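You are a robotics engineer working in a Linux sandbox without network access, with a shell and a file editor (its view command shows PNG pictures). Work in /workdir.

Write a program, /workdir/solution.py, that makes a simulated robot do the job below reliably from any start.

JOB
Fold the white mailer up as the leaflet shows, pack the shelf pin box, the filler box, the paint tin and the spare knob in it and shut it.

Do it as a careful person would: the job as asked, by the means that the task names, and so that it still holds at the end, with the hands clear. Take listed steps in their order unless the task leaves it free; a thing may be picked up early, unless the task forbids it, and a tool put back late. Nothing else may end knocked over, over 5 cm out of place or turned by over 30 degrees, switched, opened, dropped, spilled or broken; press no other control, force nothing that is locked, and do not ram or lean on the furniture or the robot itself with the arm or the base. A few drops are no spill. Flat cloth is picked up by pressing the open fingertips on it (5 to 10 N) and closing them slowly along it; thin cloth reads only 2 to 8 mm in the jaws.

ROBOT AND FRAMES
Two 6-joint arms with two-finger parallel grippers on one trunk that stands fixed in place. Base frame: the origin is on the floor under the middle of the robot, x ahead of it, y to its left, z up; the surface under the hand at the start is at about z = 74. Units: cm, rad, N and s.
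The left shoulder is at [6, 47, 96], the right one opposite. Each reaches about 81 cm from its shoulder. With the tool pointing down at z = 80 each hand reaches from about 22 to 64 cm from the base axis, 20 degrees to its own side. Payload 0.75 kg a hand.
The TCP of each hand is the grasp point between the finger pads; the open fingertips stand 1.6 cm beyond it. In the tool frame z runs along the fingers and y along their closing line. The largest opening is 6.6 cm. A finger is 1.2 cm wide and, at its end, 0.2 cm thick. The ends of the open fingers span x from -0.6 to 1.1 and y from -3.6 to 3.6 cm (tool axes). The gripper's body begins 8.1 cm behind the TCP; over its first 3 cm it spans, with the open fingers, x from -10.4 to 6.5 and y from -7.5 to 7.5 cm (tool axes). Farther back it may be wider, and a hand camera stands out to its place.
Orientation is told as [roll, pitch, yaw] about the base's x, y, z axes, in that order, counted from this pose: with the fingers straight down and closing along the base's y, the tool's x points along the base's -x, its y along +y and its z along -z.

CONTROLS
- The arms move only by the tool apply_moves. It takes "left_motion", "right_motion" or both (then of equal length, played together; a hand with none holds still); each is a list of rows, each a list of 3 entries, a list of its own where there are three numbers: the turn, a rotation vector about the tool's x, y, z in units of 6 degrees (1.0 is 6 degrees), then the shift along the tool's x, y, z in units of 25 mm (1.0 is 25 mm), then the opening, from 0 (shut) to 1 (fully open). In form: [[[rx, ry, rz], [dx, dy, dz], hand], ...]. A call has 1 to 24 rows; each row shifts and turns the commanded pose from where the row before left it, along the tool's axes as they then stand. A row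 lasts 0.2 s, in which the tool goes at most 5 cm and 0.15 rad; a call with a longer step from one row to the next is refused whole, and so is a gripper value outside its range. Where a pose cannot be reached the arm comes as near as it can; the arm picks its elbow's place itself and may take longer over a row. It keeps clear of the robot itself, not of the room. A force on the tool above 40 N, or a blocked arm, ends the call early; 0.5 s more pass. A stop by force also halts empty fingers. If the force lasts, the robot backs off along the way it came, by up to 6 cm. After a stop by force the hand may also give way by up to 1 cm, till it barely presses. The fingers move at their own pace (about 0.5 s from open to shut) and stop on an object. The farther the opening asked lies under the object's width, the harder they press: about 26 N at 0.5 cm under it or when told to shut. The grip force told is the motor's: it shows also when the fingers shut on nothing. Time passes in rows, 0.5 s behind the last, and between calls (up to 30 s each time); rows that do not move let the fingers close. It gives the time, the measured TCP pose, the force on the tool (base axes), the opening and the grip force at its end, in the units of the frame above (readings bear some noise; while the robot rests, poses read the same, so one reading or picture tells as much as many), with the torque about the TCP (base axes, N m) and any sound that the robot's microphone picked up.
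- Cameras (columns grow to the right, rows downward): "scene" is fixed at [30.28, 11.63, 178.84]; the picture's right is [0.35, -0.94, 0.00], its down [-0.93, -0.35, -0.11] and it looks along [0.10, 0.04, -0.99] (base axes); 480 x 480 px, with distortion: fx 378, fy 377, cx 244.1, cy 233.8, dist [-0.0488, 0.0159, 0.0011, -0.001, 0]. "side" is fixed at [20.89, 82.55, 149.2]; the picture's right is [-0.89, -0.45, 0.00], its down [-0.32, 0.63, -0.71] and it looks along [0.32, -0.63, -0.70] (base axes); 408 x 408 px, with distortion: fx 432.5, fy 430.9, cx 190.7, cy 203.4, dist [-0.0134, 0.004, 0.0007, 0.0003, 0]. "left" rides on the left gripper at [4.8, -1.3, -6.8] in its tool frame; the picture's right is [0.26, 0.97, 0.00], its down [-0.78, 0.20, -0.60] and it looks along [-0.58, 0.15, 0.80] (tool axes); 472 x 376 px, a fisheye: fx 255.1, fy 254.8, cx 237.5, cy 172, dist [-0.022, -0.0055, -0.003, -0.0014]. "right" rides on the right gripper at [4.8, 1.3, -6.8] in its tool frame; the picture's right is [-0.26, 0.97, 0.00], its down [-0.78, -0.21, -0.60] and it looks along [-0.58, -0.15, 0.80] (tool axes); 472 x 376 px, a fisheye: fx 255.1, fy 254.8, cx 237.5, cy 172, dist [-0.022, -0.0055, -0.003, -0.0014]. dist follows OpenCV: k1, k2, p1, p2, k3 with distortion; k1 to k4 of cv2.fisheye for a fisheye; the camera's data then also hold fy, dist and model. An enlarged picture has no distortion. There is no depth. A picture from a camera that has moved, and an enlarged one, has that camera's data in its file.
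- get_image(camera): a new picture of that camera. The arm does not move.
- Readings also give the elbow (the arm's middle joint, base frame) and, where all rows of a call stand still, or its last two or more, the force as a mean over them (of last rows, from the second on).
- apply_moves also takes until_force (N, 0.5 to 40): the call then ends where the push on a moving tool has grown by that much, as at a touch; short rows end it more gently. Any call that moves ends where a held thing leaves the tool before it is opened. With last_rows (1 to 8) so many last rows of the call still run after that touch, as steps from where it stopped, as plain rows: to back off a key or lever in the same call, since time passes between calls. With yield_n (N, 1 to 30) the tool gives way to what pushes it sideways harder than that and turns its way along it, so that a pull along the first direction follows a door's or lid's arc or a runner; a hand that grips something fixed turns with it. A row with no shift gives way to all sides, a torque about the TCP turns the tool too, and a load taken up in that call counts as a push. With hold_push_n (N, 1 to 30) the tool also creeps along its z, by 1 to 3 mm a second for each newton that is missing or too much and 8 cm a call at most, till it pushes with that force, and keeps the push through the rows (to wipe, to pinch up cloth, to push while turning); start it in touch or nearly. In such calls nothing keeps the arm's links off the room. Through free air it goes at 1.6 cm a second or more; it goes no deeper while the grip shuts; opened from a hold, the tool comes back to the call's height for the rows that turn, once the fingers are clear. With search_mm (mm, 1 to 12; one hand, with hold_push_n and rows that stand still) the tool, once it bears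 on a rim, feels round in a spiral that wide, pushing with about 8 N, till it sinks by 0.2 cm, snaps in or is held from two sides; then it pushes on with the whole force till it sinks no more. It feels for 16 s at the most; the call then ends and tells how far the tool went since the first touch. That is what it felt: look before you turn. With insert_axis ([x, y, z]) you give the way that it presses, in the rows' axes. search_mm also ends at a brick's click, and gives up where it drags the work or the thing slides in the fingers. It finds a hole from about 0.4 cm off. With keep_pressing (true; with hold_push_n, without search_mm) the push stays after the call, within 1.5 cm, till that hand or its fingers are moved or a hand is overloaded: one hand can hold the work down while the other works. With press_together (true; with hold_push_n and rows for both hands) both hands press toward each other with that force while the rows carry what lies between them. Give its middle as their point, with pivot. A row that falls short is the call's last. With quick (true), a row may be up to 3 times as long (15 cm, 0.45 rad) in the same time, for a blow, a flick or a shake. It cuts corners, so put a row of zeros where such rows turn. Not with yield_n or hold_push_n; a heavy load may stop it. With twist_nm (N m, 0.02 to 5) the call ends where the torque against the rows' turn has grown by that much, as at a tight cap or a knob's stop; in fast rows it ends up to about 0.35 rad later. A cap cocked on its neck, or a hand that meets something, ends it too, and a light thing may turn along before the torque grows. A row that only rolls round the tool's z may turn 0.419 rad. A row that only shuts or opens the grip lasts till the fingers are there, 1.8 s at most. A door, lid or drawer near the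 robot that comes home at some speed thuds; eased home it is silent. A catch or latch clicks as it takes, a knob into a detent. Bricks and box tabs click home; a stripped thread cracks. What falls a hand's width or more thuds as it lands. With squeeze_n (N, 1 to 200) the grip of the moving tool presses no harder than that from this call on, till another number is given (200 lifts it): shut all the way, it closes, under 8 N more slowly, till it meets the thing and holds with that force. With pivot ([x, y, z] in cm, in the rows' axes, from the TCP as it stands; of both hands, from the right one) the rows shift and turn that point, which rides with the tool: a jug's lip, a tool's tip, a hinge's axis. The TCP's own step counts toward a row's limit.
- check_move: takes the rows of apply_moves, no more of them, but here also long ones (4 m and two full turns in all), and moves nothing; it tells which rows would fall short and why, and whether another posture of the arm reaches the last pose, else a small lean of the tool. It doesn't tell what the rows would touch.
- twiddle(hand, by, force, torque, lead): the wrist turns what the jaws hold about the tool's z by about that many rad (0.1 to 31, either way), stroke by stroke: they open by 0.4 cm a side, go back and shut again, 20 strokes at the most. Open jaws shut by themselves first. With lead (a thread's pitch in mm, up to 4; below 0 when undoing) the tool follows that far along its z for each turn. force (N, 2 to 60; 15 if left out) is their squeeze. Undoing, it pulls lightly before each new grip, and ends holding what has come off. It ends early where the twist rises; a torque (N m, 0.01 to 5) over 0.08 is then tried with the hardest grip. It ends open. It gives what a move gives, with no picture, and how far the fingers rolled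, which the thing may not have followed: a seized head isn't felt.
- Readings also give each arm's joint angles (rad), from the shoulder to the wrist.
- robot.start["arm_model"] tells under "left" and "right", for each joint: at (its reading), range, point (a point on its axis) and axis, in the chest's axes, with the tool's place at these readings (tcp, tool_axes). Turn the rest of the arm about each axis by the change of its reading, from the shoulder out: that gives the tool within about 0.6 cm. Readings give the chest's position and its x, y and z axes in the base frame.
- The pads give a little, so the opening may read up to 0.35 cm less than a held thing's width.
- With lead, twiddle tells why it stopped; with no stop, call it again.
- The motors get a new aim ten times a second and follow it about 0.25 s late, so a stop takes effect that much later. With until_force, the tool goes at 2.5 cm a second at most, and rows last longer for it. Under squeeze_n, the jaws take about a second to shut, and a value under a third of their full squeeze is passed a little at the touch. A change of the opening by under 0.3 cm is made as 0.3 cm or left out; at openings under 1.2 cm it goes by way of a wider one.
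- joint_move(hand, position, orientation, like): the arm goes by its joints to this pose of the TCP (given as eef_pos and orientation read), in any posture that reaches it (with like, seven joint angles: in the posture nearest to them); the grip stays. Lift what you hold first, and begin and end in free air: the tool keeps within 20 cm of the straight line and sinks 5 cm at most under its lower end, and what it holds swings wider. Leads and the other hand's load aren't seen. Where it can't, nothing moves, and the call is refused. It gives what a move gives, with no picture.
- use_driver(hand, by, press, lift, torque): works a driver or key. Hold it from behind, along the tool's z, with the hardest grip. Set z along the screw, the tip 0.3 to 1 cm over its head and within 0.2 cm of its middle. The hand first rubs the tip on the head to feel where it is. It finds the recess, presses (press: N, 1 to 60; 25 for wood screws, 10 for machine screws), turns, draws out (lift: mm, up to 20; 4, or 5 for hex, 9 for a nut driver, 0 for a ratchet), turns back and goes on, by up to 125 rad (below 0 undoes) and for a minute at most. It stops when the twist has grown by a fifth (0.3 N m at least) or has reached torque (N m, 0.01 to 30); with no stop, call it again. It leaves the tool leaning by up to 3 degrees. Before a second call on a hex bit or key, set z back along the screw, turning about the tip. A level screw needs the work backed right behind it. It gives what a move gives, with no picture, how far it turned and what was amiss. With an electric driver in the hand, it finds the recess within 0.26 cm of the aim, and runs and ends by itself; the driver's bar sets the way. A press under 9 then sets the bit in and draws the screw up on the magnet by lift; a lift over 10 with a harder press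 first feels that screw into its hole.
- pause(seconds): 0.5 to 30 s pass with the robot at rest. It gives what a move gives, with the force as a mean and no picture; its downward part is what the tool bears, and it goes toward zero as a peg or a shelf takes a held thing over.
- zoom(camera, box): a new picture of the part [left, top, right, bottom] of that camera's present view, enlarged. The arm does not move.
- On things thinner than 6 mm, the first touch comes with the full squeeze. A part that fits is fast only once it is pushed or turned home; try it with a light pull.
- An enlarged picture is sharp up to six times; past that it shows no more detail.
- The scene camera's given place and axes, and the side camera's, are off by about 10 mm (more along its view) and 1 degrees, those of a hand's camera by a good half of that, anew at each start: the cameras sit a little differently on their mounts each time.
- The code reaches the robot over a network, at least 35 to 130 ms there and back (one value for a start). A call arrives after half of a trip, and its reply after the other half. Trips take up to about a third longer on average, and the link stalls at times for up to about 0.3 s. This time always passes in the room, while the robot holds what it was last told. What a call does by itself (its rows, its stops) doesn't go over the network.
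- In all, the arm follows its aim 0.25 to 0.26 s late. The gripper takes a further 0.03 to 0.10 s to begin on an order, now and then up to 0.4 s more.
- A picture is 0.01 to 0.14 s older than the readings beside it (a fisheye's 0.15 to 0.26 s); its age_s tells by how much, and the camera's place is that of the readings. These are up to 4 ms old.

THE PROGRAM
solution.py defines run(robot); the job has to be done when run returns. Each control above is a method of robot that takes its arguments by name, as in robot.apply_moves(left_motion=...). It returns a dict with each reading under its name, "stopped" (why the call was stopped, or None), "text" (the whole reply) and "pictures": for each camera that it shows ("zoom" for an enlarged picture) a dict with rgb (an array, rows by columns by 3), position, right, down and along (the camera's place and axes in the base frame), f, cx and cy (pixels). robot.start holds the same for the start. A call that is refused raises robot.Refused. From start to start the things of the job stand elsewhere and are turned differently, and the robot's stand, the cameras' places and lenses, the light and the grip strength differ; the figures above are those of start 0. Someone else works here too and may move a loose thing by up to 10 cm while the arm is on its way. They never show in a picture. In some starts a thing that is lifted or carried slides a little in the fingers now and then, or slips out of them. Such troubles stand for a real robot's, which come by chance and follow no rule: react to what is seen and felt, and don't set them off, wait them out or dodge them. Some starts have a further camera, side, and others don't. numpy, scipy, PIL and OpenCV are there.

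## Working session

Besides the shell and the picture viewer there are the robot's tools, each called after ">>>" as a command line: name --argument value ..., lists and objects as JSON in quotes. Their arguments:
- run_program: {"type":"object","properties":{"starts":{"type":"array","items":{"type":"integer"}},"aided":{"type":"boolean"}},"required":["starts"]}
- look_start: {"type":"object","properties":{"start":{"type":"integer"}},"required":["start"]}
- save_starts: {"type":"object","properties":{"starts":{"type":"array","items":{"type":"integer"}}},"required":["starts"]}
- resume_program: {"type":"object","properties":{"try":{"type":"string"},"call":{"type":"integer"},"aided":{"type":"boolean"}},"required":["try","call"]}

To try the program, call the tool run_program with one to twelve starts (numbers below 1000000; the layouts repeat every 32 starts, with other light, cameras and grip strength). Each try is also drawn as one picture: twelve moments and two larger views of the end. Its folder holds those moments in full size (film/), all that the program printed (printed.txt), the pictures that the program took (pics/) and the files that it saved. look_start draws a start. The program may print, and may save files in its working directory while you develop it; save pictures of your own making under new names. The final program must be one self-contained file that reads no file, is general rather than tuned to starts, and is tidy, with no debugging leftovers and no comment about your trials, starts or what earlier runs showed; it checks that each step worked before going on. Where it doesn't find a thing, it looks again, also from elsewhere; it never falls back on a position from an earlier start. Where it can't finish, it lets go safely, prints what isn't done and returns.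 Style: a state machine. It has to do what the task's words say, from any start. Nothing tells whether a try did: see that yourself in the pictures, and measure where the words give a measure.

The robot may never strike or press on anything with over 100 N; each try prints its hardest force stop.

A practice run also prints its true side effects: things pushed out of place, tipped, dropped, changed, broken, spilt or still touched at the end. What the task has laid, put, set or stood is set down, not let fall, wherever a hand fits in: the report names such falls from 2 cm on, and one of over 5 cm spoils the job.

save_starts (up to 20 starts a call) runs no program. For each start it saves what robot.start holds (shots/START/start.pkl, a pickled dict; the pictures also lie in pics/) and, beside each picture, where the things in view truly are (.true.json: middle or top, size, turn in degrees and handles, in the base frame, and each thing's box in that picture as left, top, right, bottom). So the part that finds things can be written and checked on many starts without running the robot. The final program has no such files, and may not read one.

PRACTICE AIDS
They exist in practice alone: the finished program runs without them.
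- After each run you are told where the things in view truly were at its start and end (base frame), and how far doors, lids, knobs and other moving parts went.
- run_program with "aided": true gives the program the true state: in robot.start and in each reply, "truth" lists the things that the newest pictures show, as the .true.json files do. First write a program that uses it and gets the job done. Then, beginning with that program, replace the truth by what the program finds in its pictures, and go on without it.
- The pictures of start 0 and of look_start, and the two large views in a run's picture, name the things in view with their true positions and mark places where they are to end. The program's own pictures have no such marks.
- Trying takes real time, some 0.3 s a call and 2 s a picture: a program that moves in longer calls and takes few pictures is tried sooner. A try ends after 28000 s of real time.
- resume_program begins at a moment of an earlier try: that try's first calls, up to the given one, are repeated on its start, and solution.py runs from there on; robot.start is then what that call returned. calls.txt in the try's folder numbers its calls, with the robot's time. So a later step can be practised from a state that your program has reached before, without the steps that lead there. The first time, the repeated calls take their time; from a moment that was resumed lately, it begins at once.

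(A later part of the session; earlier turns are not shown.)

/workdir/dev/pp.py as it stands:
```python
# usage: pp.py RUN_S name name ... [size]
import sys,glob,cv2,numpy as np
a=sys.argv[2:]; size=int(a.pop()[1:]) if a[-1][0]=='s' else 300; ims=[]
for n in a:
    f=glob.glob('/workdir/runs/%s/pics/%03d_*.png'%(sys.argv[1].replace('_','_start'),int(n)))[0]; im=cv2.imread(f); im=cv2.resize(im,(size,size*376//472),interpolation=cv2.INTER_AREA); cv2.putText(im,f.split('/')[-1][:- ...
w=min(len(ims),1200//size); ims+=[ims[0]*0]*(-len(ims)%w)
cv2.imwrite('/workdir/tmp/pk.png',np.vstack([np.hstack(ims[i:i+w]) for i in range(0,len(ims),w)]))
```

View /workdir/runs/088_start84/film.png

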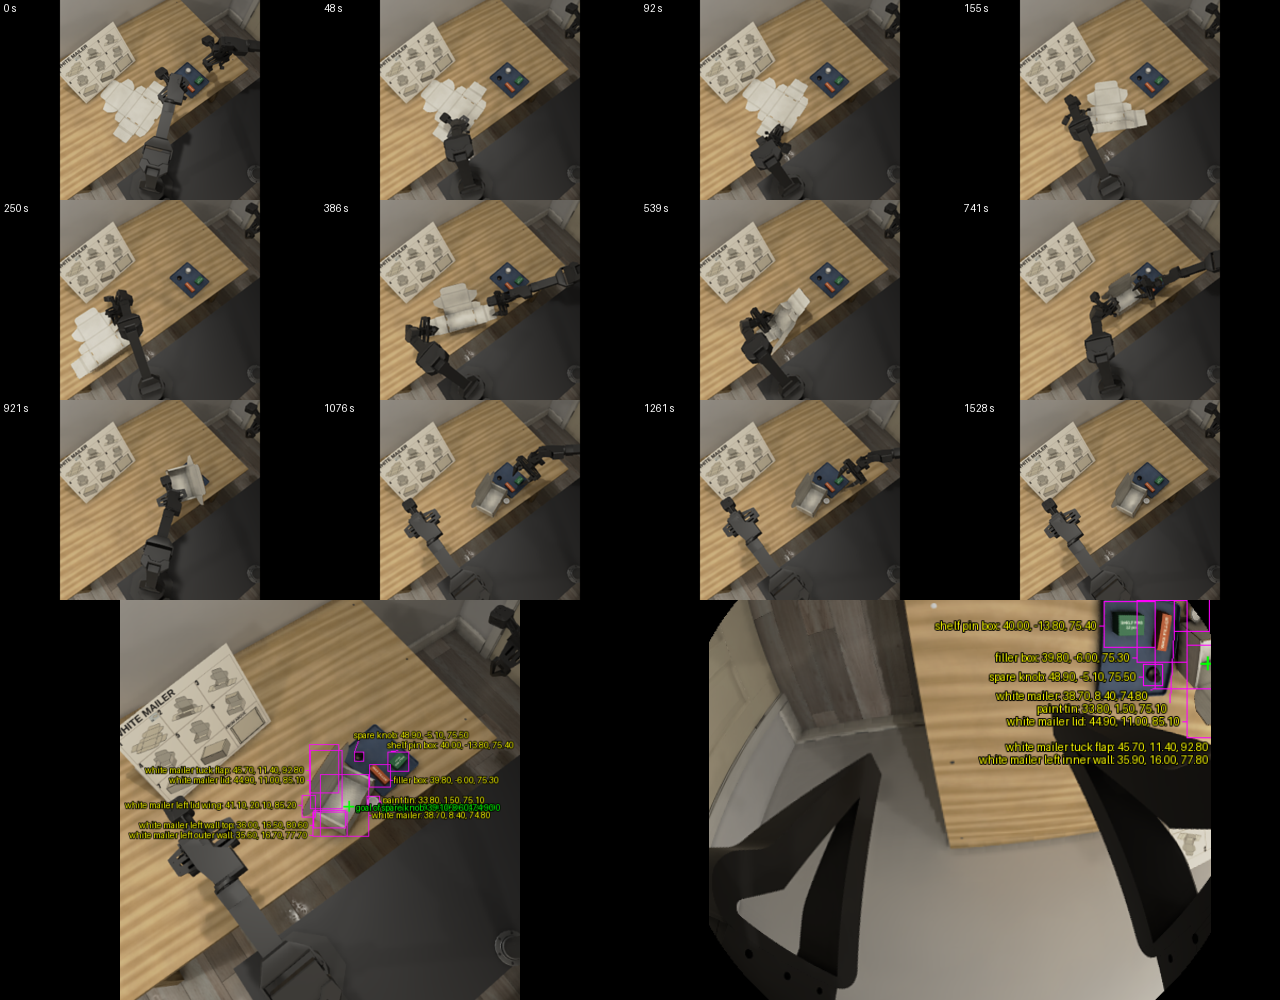

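```bash
cd /workdir && cat src/75_pack.py
```

```text
# ---------------------------------------------------------------- the things to pack

GROUND = TABLE + .3    # about where things stand: on the table, in the tray or in the mailer
WOOD = np.array([1.15, .97, .72])    # the table's colour in white light
PEEK = 6.5    # how far short of its grip a hand stops for a close look
COMPASS = np.c_[np.cos(np.arange(24) * 15 * DEG), np.sin(np.arange(24) * 15 * DEG)]


def tints(picture, camera, clear, bare):
    """How warm, how green and how bright each pixel is, gauged by the wood at the bare points of the table."""
    rgb = cv2.GaussianBlur(picture['rgb'].astype(np.float32), (0, 0), 1.2)
    pixels = 6 * np.unique(np.round(project(picture, camera, bare[np.linalg.norm(bare - camera[:3, 3], axis=1) < 55]) / 6), axis=0)
    wood = np.vstack([sample(rgb, pixels)[sample(clear, pixels) > .99], 200 * WOOD]) + 1
    wood = np.where(wood[:, 1:2] > 248, 1.85 * wood[:, 2:] * WOOD, wood)    # of overexposed wood only the blue tells anything
    wood = wood[wood[:, 0] > .6 * np.percentile(wood[:, 0], 80)]
    rgb = np.log(rgb / np.median(wood[np.argsort(wood[:, 2] / wood[:, 0])[:len(wood) * 3 // 4 + 1]], 0) * WOOD + .03)
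    return rgb[..., 0] - rgb[..., 2], rgb[..., 1] - rgb[..., ::2].mean(2), rgb.mean(2)


class Item:
    """A thing to pack. Its frame lies under its middle, with x along it; sizes lists the ways in which it can lie."""

    def __init__(self, name, sizes, slot, colours, level):
        self.name, self.sizes, self.colours, self.level = name, sizes, colours, level
        self.slot = pose(spin(2, np.pi / 2), (*slot, 2 * HALF))
        self.size, self.frame, self.packed = sizes[0], None, False
        self.last, self.missed = None, []    # where it was seen last, and where a close look did not show it
        self.slack = 0.                      # how much of the room round the fingers is given up to get at it

    @property
    def round(self):
        return self.size[0] == self.size[1]

    def misses(self, point):
        return sum(np.linalg.norm(point[:2] - place) < 3 for place in self.missed)

    def opening(self, grip):
        return min(OPEN, self.size[int(abs(grip[1, 1]) > .5)] + 2.3 - min(self.slack, .9))

    def fits(self, gap):
        return gap < OPEN - .3 and any(abs(gap - width) < .7 for width in self.size[:2])

    def outline(self, size=None):
        length, width, height = size or self.size
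        ring = COMPASS if length == width else COMPASS / abs(COMPASS).max(1, keepdims=True)
        return np.vstack([np.insert(ring * [length / 2, width / 2], 2, z, 1) for z in (0, height)])

    def turns(self):
        """The turns about the upright that leave its shape as it is."""
        return pose(spin(2, np.arange(0, 360, 20 if self.round else 180) * DEG))

    def grips(self):
        """The hand's possible poses in the thing's frame."""
        turns = [spin(2, turn * DEG) @ spin(0, aside * DEG) @ spin(1, lean * DEG) @ DOWN
                 for turn in range(0, 360, 20 if self.round else 180)
                 for aside in ((0,) if self.round else (-7, 0, 7)) for lean in range(-40, 41, 5)]
        return [pose(R, max(1, self.size[2] - 1.2) * EZ + .4 * R[:, 2]) for R in turns]

    def blobs(self, tint, clear):
        """The pixels of each patch that has this thing's colour."""
        for mask in self.colours(*tint):
            mask = cv2.morphologyEx((mask * clear).astype(np.uint8), cv2.MORPH_CLOSE, disc(3))
            cv2.drawContours(mask, [c for c in cv2.findContours(mask, cv2.RETR_LIST, cv2.CHAIN_APPROX_NONE)[0] if len(c) < 100], -1, 1, 3)
            count, labels, stats, _ = cv2.connectedComponentsWithStats(opened(mask, 9).astype(np.uint8))
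            for k in range(1, count):
                if 120 < stats[k, 4] < 15000 and self.level[0] < np.median(tint[2][labels == k]) < self.level[1]:
                    yield np.argwhere(labels == k)[:, ::-1]

    def find(self, picture, camera, clear, tint, near, front):
        """Fits the thing's silhouette to each such patch on the table and takes the best and nearest fit, if it is good."""
        table, fits = project(picture, camera, GRID).reshape(-1, 2), []
        for blob in self.blobs(tint, clear):
            start = GRID.reshape(-1, 3)[np.linalg.norm(table - blob.mean(0), axis=1).argmin()]
            extent, scale = (blob @ COMPASS.T).max(0), np.linalg.norm(start - camera[:3, 3]) / picture['f']
            away, area = np.linalg.norm(start[:2] - near[:2]), len(blob) * scale ** 2 / (self.sizes[0][0] * self.sizes[0][1])
            if away > 28 or start[0] < front - 2 or not .3 < area < 2.2:
                continue
            for size, yaw in itertools.product(self.sizes, (0, .8, 1.6, 2.4)):
                def frame(z):
                    return pose(spin(2, yaw + z[2]), (start[0] + z[0], start[1] + z[1], GROUND + z[3]))

                def misfit(z):
                    pixels = project(picture, camera, apply(frame(z), self.outline(size)))
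                    return np.r_[((pixels @ COMPASS.T).max(0) + z[4] - extent) * scale, 1.5 * z[3], .3 * z[4]]
                fit = least_squares(misfit, np.zeros(5), max_nfev=15)
                odd = .12 * (size != self.sizes[0]) + .006 * away + .05 * self.misses(start)
                fits.append((np.sqrt(fit.cost / 12) + odd, size, frame(fit.x)))
        error, size, frame = min(fits, key=lambda fit: fit[0], default=(np.inf, None, None))
        if error < .4:
            self.size, self.frame, self.last, self.error = size, frame, frame[:3, 3], error
        return error < .4


class Knob(Item):
    """Stands on its wide head, with its narrow foot up."""

    def outline(self, size=None):
        points = super().outline(size)
        if (size or self.size) == self.sizes[0]:
            points = np.where(points[:, 2:] > 0, points * [.57, .57, 1], points + .55 * EZ)
        return points

    def fits(self, gap):
        return .7 < gap < 3.5


def make_items():
    def plain(warm, green, level):
        return (warm > np.where(level > -.3, -.22, -.14)) & (abs(green) < .12) & ((warm < .32) | (level < -1.5))

    def lettered(mask, speck=1):
        return [mask, cv2.morphologyEx(opened(mask, speck).astype(np.uint8), cv2.MORPH_CLOSE, disc(13))]

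    def orange(warm, green, _):
        sure = warm - 4 * green > .6
        return [sure, binary_propagation(sure, mask=warm > -.08)]

    return [Item('paint tin', [(3.5, 3.5, 2.2), (3.5, 2.2, 3.5)], (-.6, 2.4), lambda *c: lettered(plain(*c), 5), (-.85, 9)),
            Knob('spare knob', [(3, 3, 2.2), (2.8, 2.2, 2.7)], (-.6, -1.3), lambda *c: [plain(*c), plain(*c) & (c[2] < -1.3)], (-9, -.75)),
            Item('filler box', [(7.2, 2.4, 1.8), (7.2, 1.8, 2.4)], (-4.2, .4), orange, (-9, 9)),
            Item('shelf pin box', [(5.2, 3.6, 2), (5.2, 2, 3.6)], (3.6, .5), lambda _, green, __: lettered(green > .17), (-9, 9))]


def lean_of(grip):
    return tuple(grip[2, :2].round(2))


def pick_poses(frames, grip):
    """Where the hand looks from, where it grips and how far it lifts."""
    at = frames @ grip
    return np.stack([at @ shift(z=-PEEK), at, shift(z=7) @ at], -3)


def jointly(a, b):
    """The ease of two steps together, which is a little under that of the harder one."""
    return np.where(np.minimum(a, b) > 0, a * b / (np.hypot(a, b) + 1e-9), np.minimum(a, b))


class Packer(Folder):

    def __init__(self, robot):
        super().__init__(robot)
        self.items = make_items()
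        self.carried = None    # the hand's side, the thing and where it was gripped

    def place_strokes(self, item, side):
        """The ways in which a hand can lower the thing into its slot."""
        others = [apply(other.slot, other.outline()) for other in self.items if other.packed]
        strokes, gap = [], item.size[1] + .5
        for grip in item.grips():
            T = shift(z=.2) @ item.slot @ grip
            stroke = Stroke([shift(0, -5, 10) @ T, shift(z=7.5) @ T, T], gap, self.box.angles, ('floor',), grip=grip)
            stroke.ease = min([stroke.clearance(side) - .3] + [finger_distance(apply(inv(T), p), gap).min() + .5 for p in others])
            if stroke.ease > 0:
                strokes.append(stroke)
        return strokes

    def clutter(self, item):
        """Points on everything around the thing, and under what overhangs."""
        rim = along_lines([np.vstack([TRAY, TRAY[:1]])[:, :2] * .97], 1)[0] + 1.25 * EZ
        mailer, mesh = card(self.box.angles), np.array([1.8, 1.8, 2])
        mailer = np.unique(np.round(np.vstack([mailer, mailer * [1, 1, .5]]) / mesh).astype(int), axis=0) * mesh
        return np.vstack([apply(on_table(self.room.tray), rim), self.room.tall[self.room.tall[:, 1] < 30], apply(self.box.frame, mailer)]
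                         + [apply(other.frame, other.outline()[::2]) for other in self.items if other is not item and other.frame is not None])

    def pick_ease(self, arm, item, frames, grip, clutter):
        """How easily the arm takes the thing so from each of the frames, in each of its turns (negative: not at all)."""
        poses = pick_poses(frames[..., None, :, :] @ item.turns(), grip)
        ease = np.minimum(reach_margin(arm.side, poses, 1) - .03, .25) * 4
        if (ease > 0).any():
            near = apply(inv(poses[ease > 0, 1]), clutter)
            room = np.minimum(finger_distance(near, item.opening(grip)) + item.slack / 4, (body_distance(arm.side, near, PEEK) - 1.5) / 2).min(-1)
            over = arm_distance(arm.side, inverse(arm.side, poses[ease > 0, :2]), clutter[clutter[:, 2] > TABLE + 5]).min(-1)
            ease[ease > 0] = np.min([ease[ease > 0], room, (over - 1) / 2], 0)
        return ease

    def best_pick(self, arm, item, frame, grip, clutter):
        """The best of those for one frame, and the frame turned to suit."""
        ease = self.pick_ease(arm, item, frame, grip, clutter)
        return ease.max(), frame @ item.turns()[ease.argmax()]

    def place_options(self, arm, item):
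        """For each lean of the grip, the arm's easiest way to lower the thing into its slot, and how easy it is."""
        frame = self.box.frame
        options = [(min(4 * (self.margin(arm, stroke, frame) - .03), .3 + stroke.ease), stroke) for stroke in self.place_strokes(item, arm.side)]
        options = sorted([option for option in options if option[0] > 0 and self.is_free(arm, option[1], frame)], key=lambda option: option[0])
        return list({lean_of(stroke.grip): (ease, stroke) for ease, stroke in options}.values())

    def best_transfer(self, arm, item, options, clutter):
        """The arm's easiest way to pack the thing: its ease, its stroke and the frame to pick from."""
        ways = [(jointly(ease, pick_ease), stroke, turned) for ease, stroke in options
                for pick_ease, turned in [self.best_pick(arm, item, item.frame, stroke.grip, clutter)]]
        return max(ways, key=lambda way: way[0] + .3 * way[1].ease * (way[0] > 0), default=(-1, None, None))

    def best_relay(self, giver, item, options, clutter):
        """How this arm can set the thing down for the other to pack: the frame to pick from, the grip and that place."""
        for turn in (0, np.pi / 2)[:1 + (item.size[0] < OPEN - 1)]:
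            grips = pose(spin(2, turn)) @ list({lean_of(grip): grip for grip in item.grips() if abs(grip[1, 1]) > .999}.values())
            picks = [(ease, frame, grip) for grip in grips for ease, frame in [self.best_pick(giver, item, item.frame, grip, clutter)] if ease > 0]
            if picks and options:
                break
        else:
            return None
        spots = np.meshgrid(np.arange(self.room.front + 6, 52, 2), np.arange(-16, 21, 2), np.arange(0, 1 if item.round else 180, 30) * DEG)
        places = shift(z=GROUND - TABLE) @ on_table(np.stack(spots, -1).reshape(-1, 3))
        beside = abs(apply(inv(places), clutter[clutter[:, 2] < TABLE + 5])[..., :2]) - np.divide(item.size[:2], 2)
        places = places[np.maximum(*columns(beside)).min(1) > 1.3]
        eases = np.max([jointly(ease, self.pick_ease(giver.partner, item, places, stroke.grip, clutter).max(1)) for ease, stroke in options], 0)
        places, eases = places[eases > .09], eases[eases > .09]
        if not len(places):
            return None
        eases = np.array([jointly(jointly(eases, ease), self.pick_ease(giver, item, places, grip, clutter).max(1)) for ease, _, grip in picks])
        i, k = np.unravel_index((eases + .5 * (eases > 0) * [[abs(grip[2, 2])] for _, _, grip in picks]).argmax(), eases.shape)
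        _, frame, grip = picks[i]
        return (frame, grip, self.best_pick(giver, item, places[k], grip, clutter)[1]) if eases[i, k] > 0 else None

    def spot_items(self, arm, items, near):
        """Takes a picture with this hand; gives those of the things that it shows."""
        picture = arm.picture()
        view = picture, arm.pose() @ arm.mount, clear_of_fingers(picture, arm.mount)
        tint = tints(*view, GRID[(self.room.free > 3) & (abs(GRID[..., 0] - self.room.front - 21) < 18)])
        self.spot_tray(*view, tint[0])
        return [item for item in items if item.find(*view, tint, near, self.room.front)]

    def spot_tray(self, picture, camera, clear, warm):
        view, was = TopView(picture, camera), self.room.tray
        evidence = view.seen * sample(clear * (warm < -.3) - clear * (warm > .3), view.pixels)
        spot, score = view.find(evidence, [TRAY], was, 14, was[2] + np.arange(-30, 31, 3) * DEG)
        if score > .52:
            self.room.place_tray(spot)

    def seek(self, item):
        """Looks for a thing where it was last, in the tray, and all round; one that is nowhere else fell into the mailer."""
        tray = self.room.tray[:2]
        last = tray if item.last is None else item.last[:2]
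        for place in [last, tray, *(last + 11 * COMPASS[::4]), self.box.spot[:2], *(last + 24 * COMPASS[2::4])]:
            arm = self.right if place[1] < 6 else self.left
            poses = self.vantages(arm, np.r_[place, TABLE], 29, 34)[0]
            if len(poses):
                self.make_room(arm)
                self.travel(arm, min(poses[:25], key=lambda T: (T @ arm.mount)[2, :3] @ SIGHT), OPEN, 1)
                if item in self.spot_items(arm, [other for other in self.items if other.frame is None and not other.packed], place):
                    return
        item.packed = item.last is not None and self.over_mailer(item.last, 2)
        if not item.packed:
            item.missed = []
            raise Trouble('the %s is not in sight' % item.name)

    def take(self, arm, item, frame, grip):
        """Looks at the thing from close by and picks it up; False if it has to be planned for anew."""
        self.make_room(arm)
        for _ in range(4):
            self.travel(arm, pick_poses(frame, grip)[0], OPEN, 1)
            if not self.spot_items(arm, [item], frame[:, 3]):
                item.missed.append(frame[:2, 3])
                if item.misses(frame[:, 3]) > 2:    # it has been seen here again and again from farther off
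                    break
                item.frame = None
                return False
            aimed_at, frame = frame, min(item.frame @ item.turns(), key=lambda F: np.linalg.norm(F[:3, 0] - frame[:3, 0]))
            if np.linalg.norm(gap_between(aimed_at, frame) * [1, 1, 1, 5, 5, 5]) < 1.5:
                break
            if self.pick_ease(arm, item, frame, grip, self.clutter(item))[0] < -.15:
                return False
        _, at, lifted = pick_poses(frame, grip)
        item.frame = None
        for T in (at @ shift(z=-2.5), at):
            arm.line(T, item.opening(grip), speed=1.2)
            if not arm.settle():
                raise Trouble('something is in the way to the %s' % item.name)
        arm.jaws(0, 10, 7)
        if not item.fits(arm.gap):
            raise Trouble('the %s is not between the fingers' % item.name)
        arm.gripping, item.offset = True, shift(*(inv(at) @ arm.pose())[:3, 3] * [1, 0, 1])
        self.carried = arm.side, item, at
        self.note('taken', arm=arm, snap=False)
        arm.line(lifted)
        return True

    def put_down(self, arm, item, poses):
        """Goes down through the poses and lets go, making sure first that the thing is still held."""
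        for T, speed in zip(poses[-2:], (2, 1)):
            bore = arm.force[2]
            arm.line(T @ item.offset, speed=speed)
            if not item.fits(arm.gap):
                raise Trouble('the %s has slipped out' % item.name)
            if arm.force[2] < max(bore, 0) + 10:
                arm.settle()
        arm.gripping, self.carried = False, None
        arm.jaws(arm.gap + .8)
        self.note('put', arm=arm)
        arm.line(shift(z=8) @ arm.aimed_pose())

    def put_back(self):
        """After trouble on the way: sets a thing that is still held down where it came from, or notes where it fell."""
        side, item, at = self.carried
        arm = self.arms[side]
        arm.wait(1)
        item.last, item.missed = arm.pose()[:3, 3], []
        if item.fits(arm.gap):
            arm.resync()
            arm.gripping, item.last = True, at[:3, 3]
            self.travel(arm, shift(z=7) @ at, 0, 1)
            self.put_down(arm, item, [shift(z=7) @ at, at])
        self.carried = None

    def over_mailer(self, point, margin=0.):
        return within(PANELS['floor'].outline, apply(inv(self.box.frame), [point])[:, :2], -margin)[0]

    def pack(self, item):
        """Takes the thing a step nearer to its slot: finds it, packs it, hands it over or brings the mailer to suit."""
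        if item.frame is None:
            return self.seek(item)
        clutter = self.clutter(item)
        options = {arm: self.place_options(arm, item) for arm in self.arms.values()}
        (ease, stroke, frame), arm = max([(self.best_transfer(arm, item, options[arm], clutter), arm) for arm in options],
                                         key=lambda way: way[0][0])
        if ease > 0:
            if self.take(arm, item, frame, stroke.grip):
                self.travel(arm, self.box.frame @ stroke.poses[0], 0, 1)
                self.box.disturb(.4, 1.5)
                if not self.box.look(arm):
                    self.box.disturb(3, 8)
                    self.overview(arm)
                    self.travel(arm, self.box.frame @ stroke.poses[0], 0, 1)
                self.put_down(arm, item, self.box.frame @ stroke.poses)
                item.packed = True
            return
        if self.over_mailer(item.frame[:3, 3]):
            item.slot, item.frame, item.packed = inv(self.box.frame) @ item.frame, None, True
            return
        for arm in (self.right, self.left):
            way = self.best_relay(arm, item, options[arm.partner], clutter)
            if way:
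                frame, grip, place = way
                if self.take(arm, item, frame, grip):
                    poses = pick_poses(place, grip)[:0:-1]
                    self.travel(arm, poses[0], 0, 1)
                    self.put_down(arm, item, poses)
                    item.frame = place
                return
        strokes = self.place_strokes(item, 'left')
        item.frame, item.slack = None if item.slack else item.frame, item.slack + .3
        self.make_room(self.left)
        self.bring(strokes, self.suitable(strokes) * (SPOTS[..., 1] > min(self.box.spot[1] + 9, 36)))
```

```bash
cd /workdir && sed -n 640,790p runs/088_start84/calls.txt | cut -c1-200; cat dev/pc.py
```

```text
640 1113.1 s apply_moves
641 1114.0 s apply_moves
642 1115.1 s pause
643 1115.1 s get_image
644 1119.9 s apply_moves
645 1121.0 s pause
646 1121.0 s get_image
647 1126.2 s apply_moves
648 1127.2 s pause
649 1127.3 s get_image
650 1129.3 s apply_moves
651 1130.0 s apply_moves
652 1131.1 s pause
653 1131.1 s get_image
654 1132.2 s apply_moves
655 1135.0 s apply_moves
656 1135.7 s apply_moves
657 1138.5 s apply_moves
658 1139.6 s pause
659 1139.6 s get_image
660 1141.5 s apply_moves
661 1142.6 s pause
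662 1142.6 s get_image
663 1145.5 s apply_moves
664 1146.6 s pause
665 1146.6 s get_image
666 1147.6 s joint_move
667 1148.3 s apply_moves
668 1152.8 s apply_moves
669 1154.1 s apply_moves
670 1156.6 s apply_moves
671 1157.7 s pause
672 1157.7 s get_image
673 1161.3 s apply_moves
674 1162.1 s apply_moves
675 1165.5 s apply_moves
676 1166.5 s pause
677 1166.6 s get_image
678 1167.9 s apply_moves
679 1168.9 s pause
680 1169.0 s get_image
681 1170.7 s apply_moves
682 1171.7 s pause
683 1171.8 s get_image
684 1175.9 s apply_moves
685 1176.8 s apply_moves
686 1181.2 s apply_moves
687 1182.2 s pause
688 1182.3 s get_image
689 1183.7 s apply_moves
690 1187.2 s apply_moves
691 1188.3 s pause
692 1188.4 s get_image
693 1191.1 s apply_moves
694 1191.9 s apply_moves
695 1196.3 s apply_moves
696 1197.3 s pause
697 1197.4 s get_image
698 1199.5 s apply_moves
699 1200.5 s pause
700 1200.6 s get_image
701 1201.9 s apply_moves
702 1203.0 s pause
703 1203.0 s get_image
704 1206.1 s apply_moves
705 1209.3 s apply_moves
706 1210.1 s apply_moves
707 1211.1 s pause
708 1211.2 s get_image
709 1213.0 s apply_moves
710 1214.1 s pause
711 1214.2 s get_image
712 1219.2 s apply_moves
713 1220.1 s apply_moves
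714 1221.2 s pause
715 1221.2 s get_image
716 1223.6 s apply_moves
717 1224.6 s apply_moves
718 1225.6 s pause
719 1225.7 s get_image
720 1226.9 s apply_moves
721 1229.8 s apply_moves
722 1230.6 s apply_moves
723 1233.1 s apply_moves
724 1234.2 s pause
725 1234.2 s get_image
726 1235.2 s joint_move
727 1237.1 s apply_moves
728 1238.2 s pause
729 1238.2 s get_image
730 1242.2 s apply_moves
731 1243.2 s pause
732 1243.3 s get_image
733 1244.2 s apply_moves
734 1248.0 s apply_moves
735 1249.3 s apply_moves
736 1251.7 s apply_moves
737 1252.7 s pause
738 1252.8 s get_image
739 1256.2 s apply_moves
740 1257.0 s apply_moves
741 1260.6 s apply_moves
742 1261.6 s pause
743 1261.7 s get_image
744 1263.5 s apply_moves
745 1264.5 s pause
746 1264.6 s get_image
747 1266.8 s apply_moves
748 1267.8 s pause
749 1267.8 s get_image
750 1272.0 s apply_moves
751 1272.8 s joint_move
752 1273.6 s apply_moves
753 1276.4 s apply_moves
754 1277.4 s pause
755 1277.5 s get_image
756 1279.9 s apply_moves
757 1280.9 s pause
758 1281.0 s get_image
759 1284.0 s apply_moves
760 1285.0 s apply_moves
761 1287.5 s apply_moves
762 1288.6 s pause
763 1288.6 s get_image
764 1290.9 s apply_moves
765 1292.0 s pause
766 1292.0 s get_image
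767 1293.8 s apply_moves
768 1294.9 s pause
769 1294.9 s get_image
770 1298.8 s apply_moves
771 1299.8 s apply_moves
772 1302.9 s apply_moves
773 1304.0 s pause
774 1304.0 s get_image
775 1305.2 s apply_moves
776 1306.8 s apply_moves
777 1307.8 s pause
778 1307.9 s get_image
779 1309.8 s apply_moves
780 1310.9 s pause
781 1310.9 s get_image
782 1312.5 s apply_moves
783 1313.2 s apply_moves
784 1314.3 s pause
785 1314.3 s get_image
786 1317.5 s apply_moves
787 1318.5 s apply_moves
788 1320.9 s apply_moves
789 1322.0 s pause
790 1322.0 s get_image
# pictures by call number: pc.py RUN_S from to
import sys,glob,re,subprocess
d='/workdir/runs/'+sys.argv[1].replace('_','_start'); calls=[int(l.split()[0]) for l in open(d+'/calls.txt') if re.search('get_image|zoom',l)]
pics=sorted(int(f.split('/')[-1].split('_')[0]) for f in glob.glob(d+'/pics/*.png') if '/000_' not in f)
L=[(c,p) for c,p in zip(calls,pics) if int(sys.argv[2])<=c<=int(sys.argv[3])]; print(L); subprocess.run(['python','/workdir/dev/pp.py',sys.argv[1]]+[str(p) for c,p in L]+sys.argv[4:])
```

```bash
cd /workdir && cat src/80_job.py src/78_lid.py
```

```text
# ---------------------------------------------------------------- the job

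class GiveUp(Exception):
    """A part of the job has been tried often enough."""


class Job(Closer):
    """The state machine. A state makes one stroke at a time, and names the next state once its part is seen to be done."""

    PARTS = {'prepare': 'getting ready', 'find': 'finding the mailer', 'stand_walls': 'standing the front and back walls up',
             'turn_ears': 'turning the ears in', 'close_sides': 'closing the sides', 'pack_things': 'packing the things',
             'fold_wings': "folding the lid's wings", 'fold_tuck': 'folding the tuck flap', 'shut_lid': 'shutting the lid'}

    def __init__(self, robot):
        super().__init__(robot)
        self.state, self.upset = 'prepare', None
        self.tries = collections.Counter()
        self.folded = set()

    def attempt(self, what, most):
        self.tries[what] += 1
        if self.tries[what] > most:
            raise GiveUp('too many tries (%s)' % what)

    def unfolded(self, names, least, most_tries):
        """The first of these creases that has not yet been seen at the least angle; late tries are judged more mildly."""
        for name in names:
            late = self.tries[name] >= most_tries - 1
            if self.box.angles[name] > least - 6 * late and (late or self.box.doubt[name] < 7.5):
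                self.folded.add(name)
            if name not in self.folded:
                self.attempt(name, most_tries)
                return name
        return None

    def sprung(self, names, least):
        """Those of the creases that are now under the least angle, and so have to be folded again."""
        sprung = {name for name in names if self.box.angles[name] < least}
        self.folded -= sprung
        return sprung

    def sides(self):
        """The mailer's sides, that toward the left arm first."""
        return 'RL' if np.sin(self.box.spot[2]) > 0 else 'LR'

    # the states

    def prepare(self):
        for arm in self.arms.values():
            arm.calibrate()
        return 'find'

    def find(self):
        self.survey(np.array([46, 28]), 32 + 10 * self.setbacks, np.arange(-180, 180, 5) * DEG)
        return 'stand_walls'

    def stand_walls(self):
        angles, wall = self.box.angles, self.unfolded(['front', 'back'], 73, 13)
        if wall is None:
            return 'turn_ears'
        ears = [wall + ' ear ' + n for n in SIGN]
        ear = max(ears, key=angles.get)
        strokes = self.wall_strokes(angles, wall, ear[-1])
        if angles[wall] > 30:
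            self.bend(self.choose(strokes))
        elif angles[ear] > RAISED and (self.handles(angles) or any(self.possible(self.fitting(strokes), self.box.frame, .08))):
            self.bend(self.choose(strokes, lambda: [self.wall_strokes({**angles, wall: 38, ear: 31}, wall, ear[-1])]))
        else:
            self.pry(self.best_pry(ears))
        return 'stand_walls'

    def turn_ears(self):
        angles = self.box.angles
        ear = self.unfolded([wall + ' ear ' + n for n in self.sides() for wall in ('back', 'front')], 73, 5)
        if ear is None:
            return 'close_sides'
        n = ear[-1]

        def later():
            groups = [self.ear_strokes({**angles, ear: 88}, 'front', n)] if ear.startswith('back') else []
            if 'front ear ' + OPPOSITE[n] in self.folded:
                groups += [self.tilt_strokes({**angles, **dict.fromkeys(EARS, 88)}, side) for side in SIGN]
            return groups
        self.sweep(self.choose(self.ear_strokes(angles, PANELS[ear].parent, n), later))
        return 'turn_ears'

    def close_sides(self):
        angles = self.box.angles
        n = next((n for n in self.sides() if 'outer ' + n not in self.box.locked), None)
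        if n is None:
            return 'pack_things'
        outer, top, inner = (angles[name] for name in side_names(n))
        if outer > 80 and top + inner > 150:
            self.box.lock(closed_side(n))
            return 'close_sides'
        if self.sprung(EARS, 62):
            return 'turn_ears'
        self.sprung(['outer ' + n], 15)
        flat = self.unfolded(['outer ' + n, 'outer ' + OPPOSITE[n]], 15, 5)
        if flat:
            self.bend(self.choose(self.tilt_strokes(angles, flat[-1]), lambda: [self.tilt_strokes(angles, OPPOSITE[flat[-1]])]), 0)
        else:
            self.attempt('side ' + n, 5)
            self.roll(self.choose((self.reroll_strokes if top > 25 else self.roll_strokes)(angles, n)))
        return 'close_sides'

    def pack_things(self):
        item = next((item for item in self.items if not item.packed), None)
        if item is None:
            return 'fold_wings'
        self.attempt(item.name, 16)
        self.pack(item)
        return 'pack_things'

    def fold_wings(self):
        angles, wing = self.box.angles, self.unfolded(['wing ' + n for n in self.sides()], 88, 5)
        if wing is None:
            return 'fold_tuck'
        if angles[wing] < 15:
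            self.bend(self.choose(self.crease_strokes(angles, wing[-1]), lambda: [self.wing_strokes({**angles, wing: 33}, wing[-1])]), 0)
            return 'fold_wings'
        ready = {**angles, wing: 95}
        last = 'wing ' + OPPOSITE[wing[-1]] in self.folded
        self.sweep(self.choose(self.wing_strokes(angles, wing[-1], 161 if angles[wing] < 70 else 170),
                               lambda: [self.tuck_strokes(ready), self.shut_strokes({**ready, 'tuck': 60})] if last else []))
        return 'fold_wings'

    def fold_tuck(self):
        angles = self.box.angles
        if not self.unfolded(['tuck'], 42, 5):
            return 'shut_lid'
        shuts = self.shut_strokes({**angles, 'tuck': 60})
        self.choose(shuts, lambda: [self.tuck_strokes(angles)])    # a folded tuck leaves little room to drag the mailer by
        self.bend(self.choose(self.tuck_strokes(angles), lambda: [shuts], modest=True), 5)
        return 'fold_tuck'

    def shut_lid(self):
        if self.box.angles['lid'] < 30 and self.sprung(['wing L', 'wing R'], 76):
            return 'fold_wings'
        self.attempt('lid', 6)
        return None if self.shut(self.choose(self.shut_strokes(self.box.angles), modest=True)) else 'shut_lid'

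    # trouble

    def let_all_go(self):
        if self.carried:
            self.put_back()
        for arm in self.arms.values():
            if arm.reading[2, 3] < TABLE + 16 or arm.gripping:
                self.back_off(arm)

    def recover(self):
        """Frees the hands and finds the mailer and its folds anew, if need be with the scene camera."""
        box, was = self.box, self.box.spot.copy()
        self.let_all_go()
        if self.room is None or self.setbacks > 2:
            for arm in self.arms.values():
                self.park(arm)
        if self.room is not None:
            self.make_room(self.left)
            try:
                self.check(self.left, 18, 3, 10)
            except Trouble:
                self.park(self.left)
                self.survey(box.spot, 22, box.spot[2] + np.arange(-60, 61, 5) * DEG * min(self.setbacks, 3))
        self.sure = isinstance(self.upset, Unseen) and np.linalg.norm((box.spot - was) * [1, 1, 15]) < 1.2
        self.upset = None

    def step(self):
        try:
            if self.upset:
                self.recover()
            self.state = getattr(self, self.state)()
            self.setbacks, self.sure = 0, False
        except GiveUp:
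            raise
        except Exception as trouble:
            print('Trouble while %s: %s' % (self.PARTS[self.state], trouble))
            self.upset, self.setbacks = trouble, self.setbacks + 1
            self.attempt(self.PARTS[self.state], 9)

    def run(self):
        try:
            while self.state:
                self.step()
            print('The mailer is folded, packed and shut.')
        except GiveUp as why:
            parts = list(self.PARTS)
            print('Giving up after %s. Not done: %s.' % (why, '; '.join(self.PARTS[part] for part in parts[parts.index(self.state):])))
        for last_step in [self.let_all_go] * bool(self.state) + [lambda: self.make_room(self.right), lambda: self.make_room(self.left)]:
            try:
                last_step()
            except Exception as trouble:
                print('While drawing the hands back:', trouble)


def run(robot):
    Job(robot).run()


# ---------------------------------------------------------------- the lid

TUCKED = 68    # a lid that stays down so far has its tuck behind the front wall


class Closer(Packer):

    def tuck_strokes(self, angles):
        lid, tuck = angles['lid'], angles['tuck']
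        grips = [on_panel('tuck', (slant / 16, 24.2), slanted(1, 1, slant)) for slant in (0, -15, 15, -30, 30)]
        return self.bend_strokes(angles, 'tuck', grips, ['lid', 'tuck'], [(lid, tuck), (-9, 109)], [(lid, 66)], (lid, 62), 5)

    def crease_strokes(self, angles, n):
        """Breaks a wing's stiff crease in a pinch, which also keeps the mailer from turning under the holding hand."""
        wing, sx = 'wing ' + n, SIGN[n]
        grips = [on_panel(wing, (sx * (11 - slant / 60), 17.2 + slant / 110), slanted(sx, 1, slant)) for slant in (0, 15, 30, 45)]
        return self.bend_strokes(angles, wing, grips, [wing], [(angles[wing],), (62,)], [(34,)], (33,), 4.5, holds=self.holds(angles, n))

    def wing_strokes(self, angles, n, top=161):
        """Pushes a wing round by its foot, where the lid gives least, until it lies almost on the lid."""
        wing, sx = 'wing ' + n, SIGN[n]
        path = through([wing, 'lid'], [(angles[wing], angles['lid']), (angles[wing] + 20, angles['lid'] + 5), (top, angles['lid'] - 5)], 9)
        shapes, turned = [{**angles, **step} for step in path], np.array([step[wing] for step in path])
        ways = [(first, last, roll) for first, last in (((45, 30), (50, -35)), ((60, 20), (55, -25))) for roll in (-90, -45, 0, 45, 90)]
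        return [push_stroke(wing, (sx * 11.5, 16), shapes, turning(first, last, roll, sx, turned / top),
                            max((turned < 80).sum() - 1, 0), rest={wing: sprung_back(top - 5), 'lid': angles['lid']},
                            holds=self.holds(angles, n))
                for first, last, roll in ways]

    def fork(self, shape):
        """The lean, the gap and the place of the front finger of a hand that has the lid and its tuck between its fingertips."""
        moves = placed(shape)
        front, back = apply(moves[INDEX['tuck']], [(0, 25, 0)])[0], apply(moves[INDEX['lid']], [(0, 17.9, 0)])[0]
        slope = np.arctan2(front[2] - back[2], back[1] - front[1])
        lean = min(slope, 25 * DEG)
        return lean, min(OPEN, np.linalg.norm(back - front) + slope - lean), front

    def shut_strokes(self, angles):
        """Curls the tuck in and brings it down behind the front wall; then the back finger alone presses the lid home."""
        lid = angles['lid']
        path = through(['lid', 'tuck'], [(lid, angles['tuck']), (np.clip(lid, 12, 48), 100), (np.clip(lid, 22, 48), 124), (75, 124)], 4)
        shapes = [{**angles, **step} for step in path]
        steps = [self.fork(shape) for shape in shapes]
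        press = [(75, steps[-1][0] / DEG, steps[-1][1]), (75, -12, 4.4), (75, -2, OPEN), (90, 0, OPEN)]
        if lid > TUCKED:
            shapes, steps, press = [], [], [(65, 0, OPEN), (90, 0, OPEN)]
        pauses = [3, len(steps) // 2, len(steps) - 4, len(steps) + 1] if steps else []
        for step in through(['lid', 'lean', 'gap'], press, 4)[1:]:
            shapes.append({**angles, 'lid': step['lid'], 'tuck': 90 + (90 - step['lid']) * .65})
            back = apply(placed(shapes[-1])[INDEX['lid']], [(0, 17.9, 0)])[0]
            steps.append((step['lean'] * DEG, step['gap'], back - spin(0, -step['lean'] * DEG)[:, 1] * step['gap']))
        strokes = []
        for aside, flip in itertools.product(np.array([0, -20, 20]) * DEG, (np.eye(4), FLIP)):
            poses = [pose(spin(0, -lean), front) @ pose(spin(1, aside) @ DOWN, (0, gap / 2, .5 * abs(aside))) @ flip for lean, gap, front in steps]
            strokes.append(Stroke([poses[0] @ shift(z=-4), *poses], [OPEN] + [step[1] for step in steps], [angles] + shapes,
                                  ('lid', 'tuck', 'front'), pauses=pauses))
        return strokes

    def shut(self, stroke):
        """Tells whether the finger went all the way down with the lid, and the lid is seen to stay there."""
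        arm = self.left
        self.reach(arm, stroke)
        self.undertake({'lid': 90, 'tuck': 88}, {'lid': 78, 'tuck': 99}, {'lid': 48, 'tuck': 58})
        for part in np.split(np.arange(len(stroke.poses)), stroke.pauses):
            arm.settle()
            self.trace(arm, stroke.poses[part], stroke.gaps[part], speed=.7, squeeze_n=8)
            self.note('shut %.0f/%.0f' % (stroke.shapes[part[-1]]['lid'], stroke.shapes[part[-1]]['tuck']))
        arm.follow([arm.aim] * 4, push=np.linspace(.25, 1, 4) * np.clip(26 - arm.force[2], 4, 18))
        self.note('pressed')
        home = self.box.hand(arm)[2, 3] < stroke.poses[-1, 2, 3] + .95
        arm.push = 0.
        arm.line(shift(z=8) @ arm.aimed_pose())
        self.check(arm, 6, hidden=['tuck'])
        return home and self.box.angles['lid'] > 85 and self.box.doubt['lid'] < 5
```

```bash
cd /workdir && awk '$2>880 && $2<1115' runs/088_start84/calls.txt | awk '{printf "%s %s %s | ", $1,$2,substr($4,1,5)}'; python dev/pc.py 088_84 520 600 s240
```

```text
483 881.0 apply | 484 883.4 apply | 485 884.5 pause | 486 884.5 get_i | 487 885.7 apply | 488 886.8 pause | 489 886.9 get_i | 490 890.0 apply | 491 891.1 pause | 492 891.1 get_i | 493 892.7 apply | 494 893.8 apply | 495 900.7 apply | 496 902.1 apply | 497 907.8 apply | 498 910.6 apply | 499 911.3 apply | 500 912.4 pause | 501 912.5 get_i | 502 916.2 apply | 503 917.3 pause | 504 917.3 get_i | 505 920.8 apply | 506 921.9 pause | 507 922.0 get_i | 508 924.7 apply | 509 925.8 pause | 510 925.8 get_i | 511 928.8 apply | 512 929.8 pause | 513 929.9 get_i | 514 932.1 pause | 515 932.9 joint | 516 934.6 apply | 517 935.4 apply | 518 937.7 apply | 519 939.0 apply | 520 940.6 apply | 521 941.8 apply | 522 942.5 joint | 523 943.9 apply | 524 947.0 apply | 525 948.0 pause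 | 526 948.2 get_i | 527 951.3 apply | 528 952.3 pause | 529 952.4 get_i | 530 955.5 apply | 531 956.5 pause | 532 956.6 get_i | 533 961.1 apply | 534 962.2 pause | 535 962.2 get_i | 536 963.9 apply | 537 969.4 apply | 538 970.2 apply | 539 970.2 get_i | 540 971.3 apply | 541 974.0 apply | 542 975.2 pause | 543 975.2 get_i | 544 978.8 apply | 545 979.5 apply | 546 982.7 apply | 547 983.8 pause | 548 983.9 get_i | 549 985.8 apply | 550 986.8 pause | 551 986.9 get_i | 552 988.4 apply | 553 989.4 pause | 554 989.5 get_i | 555 992.8 apply | 556 995.0 apply | 557 996.5 apply | 558 997.5 pause | 559 997.6 get_i | 560 998.9 apply | 561 999.9 pause | 562 1000.0 get_i | 563 1002.7 apply | 564 1003.7 apply | 565 1006.5 apply | 566 1007.5 pause | 567 1007.5 get_i | 568 1009.9 apply | 569 1011.0 pause | 570 1011.0 get_i | 571 1013.1 apply | 572 1014.2 pause | 573 1014.2 get_i | 574 1018.4 apply | 575 1019.2 apply | 576 1021.7 apply | 577 1022.8 pause | 578 1022.9 get_i | 579 1025.0 apply | 580 1025.8 apply | 581 1026.8 pause | 582 1026.9 get_i | 583 1030.8 apply | 584 1031.8 apply | 585 1032.9 pause | 586 1032.9 get_i | 587 1034.5 apply | 588 1035.3 apply | 589 1036.3 pause | 590 1036.4 get_i | 591 1039.2 apply | 592 1039.9 apply | 593 1042.5 apply | 594 1043.5 pause | 595 1043.6 get_i | 596 1047.5 apply | 597 1048.5 pause | 598 1048.6 get_i | 599 1052.5 apply | 600 1053.5 pause | 601 1053.6 get_i | 602 1059.1 apply | 603 1060.3 apply | 604 1061.8 apply | 605 1064.3 apply | 606 1065.3 apply | 607 1066.3 pause | 608 1066.4 get_i | 609 1069.7 apply | 610 1072.0 apply | 611 1075.6 apply | 612 1076.6 pause | 613 1076.7 get_i | 614 1078.2 apply | 615 1079.2 pause | 616 1079.3 get_i | 617 1080.6 apply | 618 1081.6 pause | 619 1081.7 get_i | 620 1085.6 apply | 621 1086.7 apply | 622 1089.0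 apply | 623 1090.1 pause | 624 1090.1 get_i | 625 1091.5 apply | 626 1092.5 pause | 627 1092.6 get_i | 628 1095.5 apply | 629 1096.4 apply | 630 1099.0 apply | 631 1100.0 pause | 632 1100.1 get_i | 633 1103.2 apply | 634 1104.2 pause | 635 1104.3 get_i | 636 1106.2 apply | 637 1107.3 pause | 638 1107.3 get_i | 639 1111.0 apply | 640 1113.1 apply | 641 1114.0 apply | [(526, 579), (529, 582), (532, 585), (535, 588), (539, 593), (543, 597), (548, 602), (551, 605), (554, 608), (559, 613), (562, 616), (567, 621), (570, 624), (573, 627), (578, 633), (582, 637), (586, 641), (590, 645), (595, 650), (598, 653)]
```

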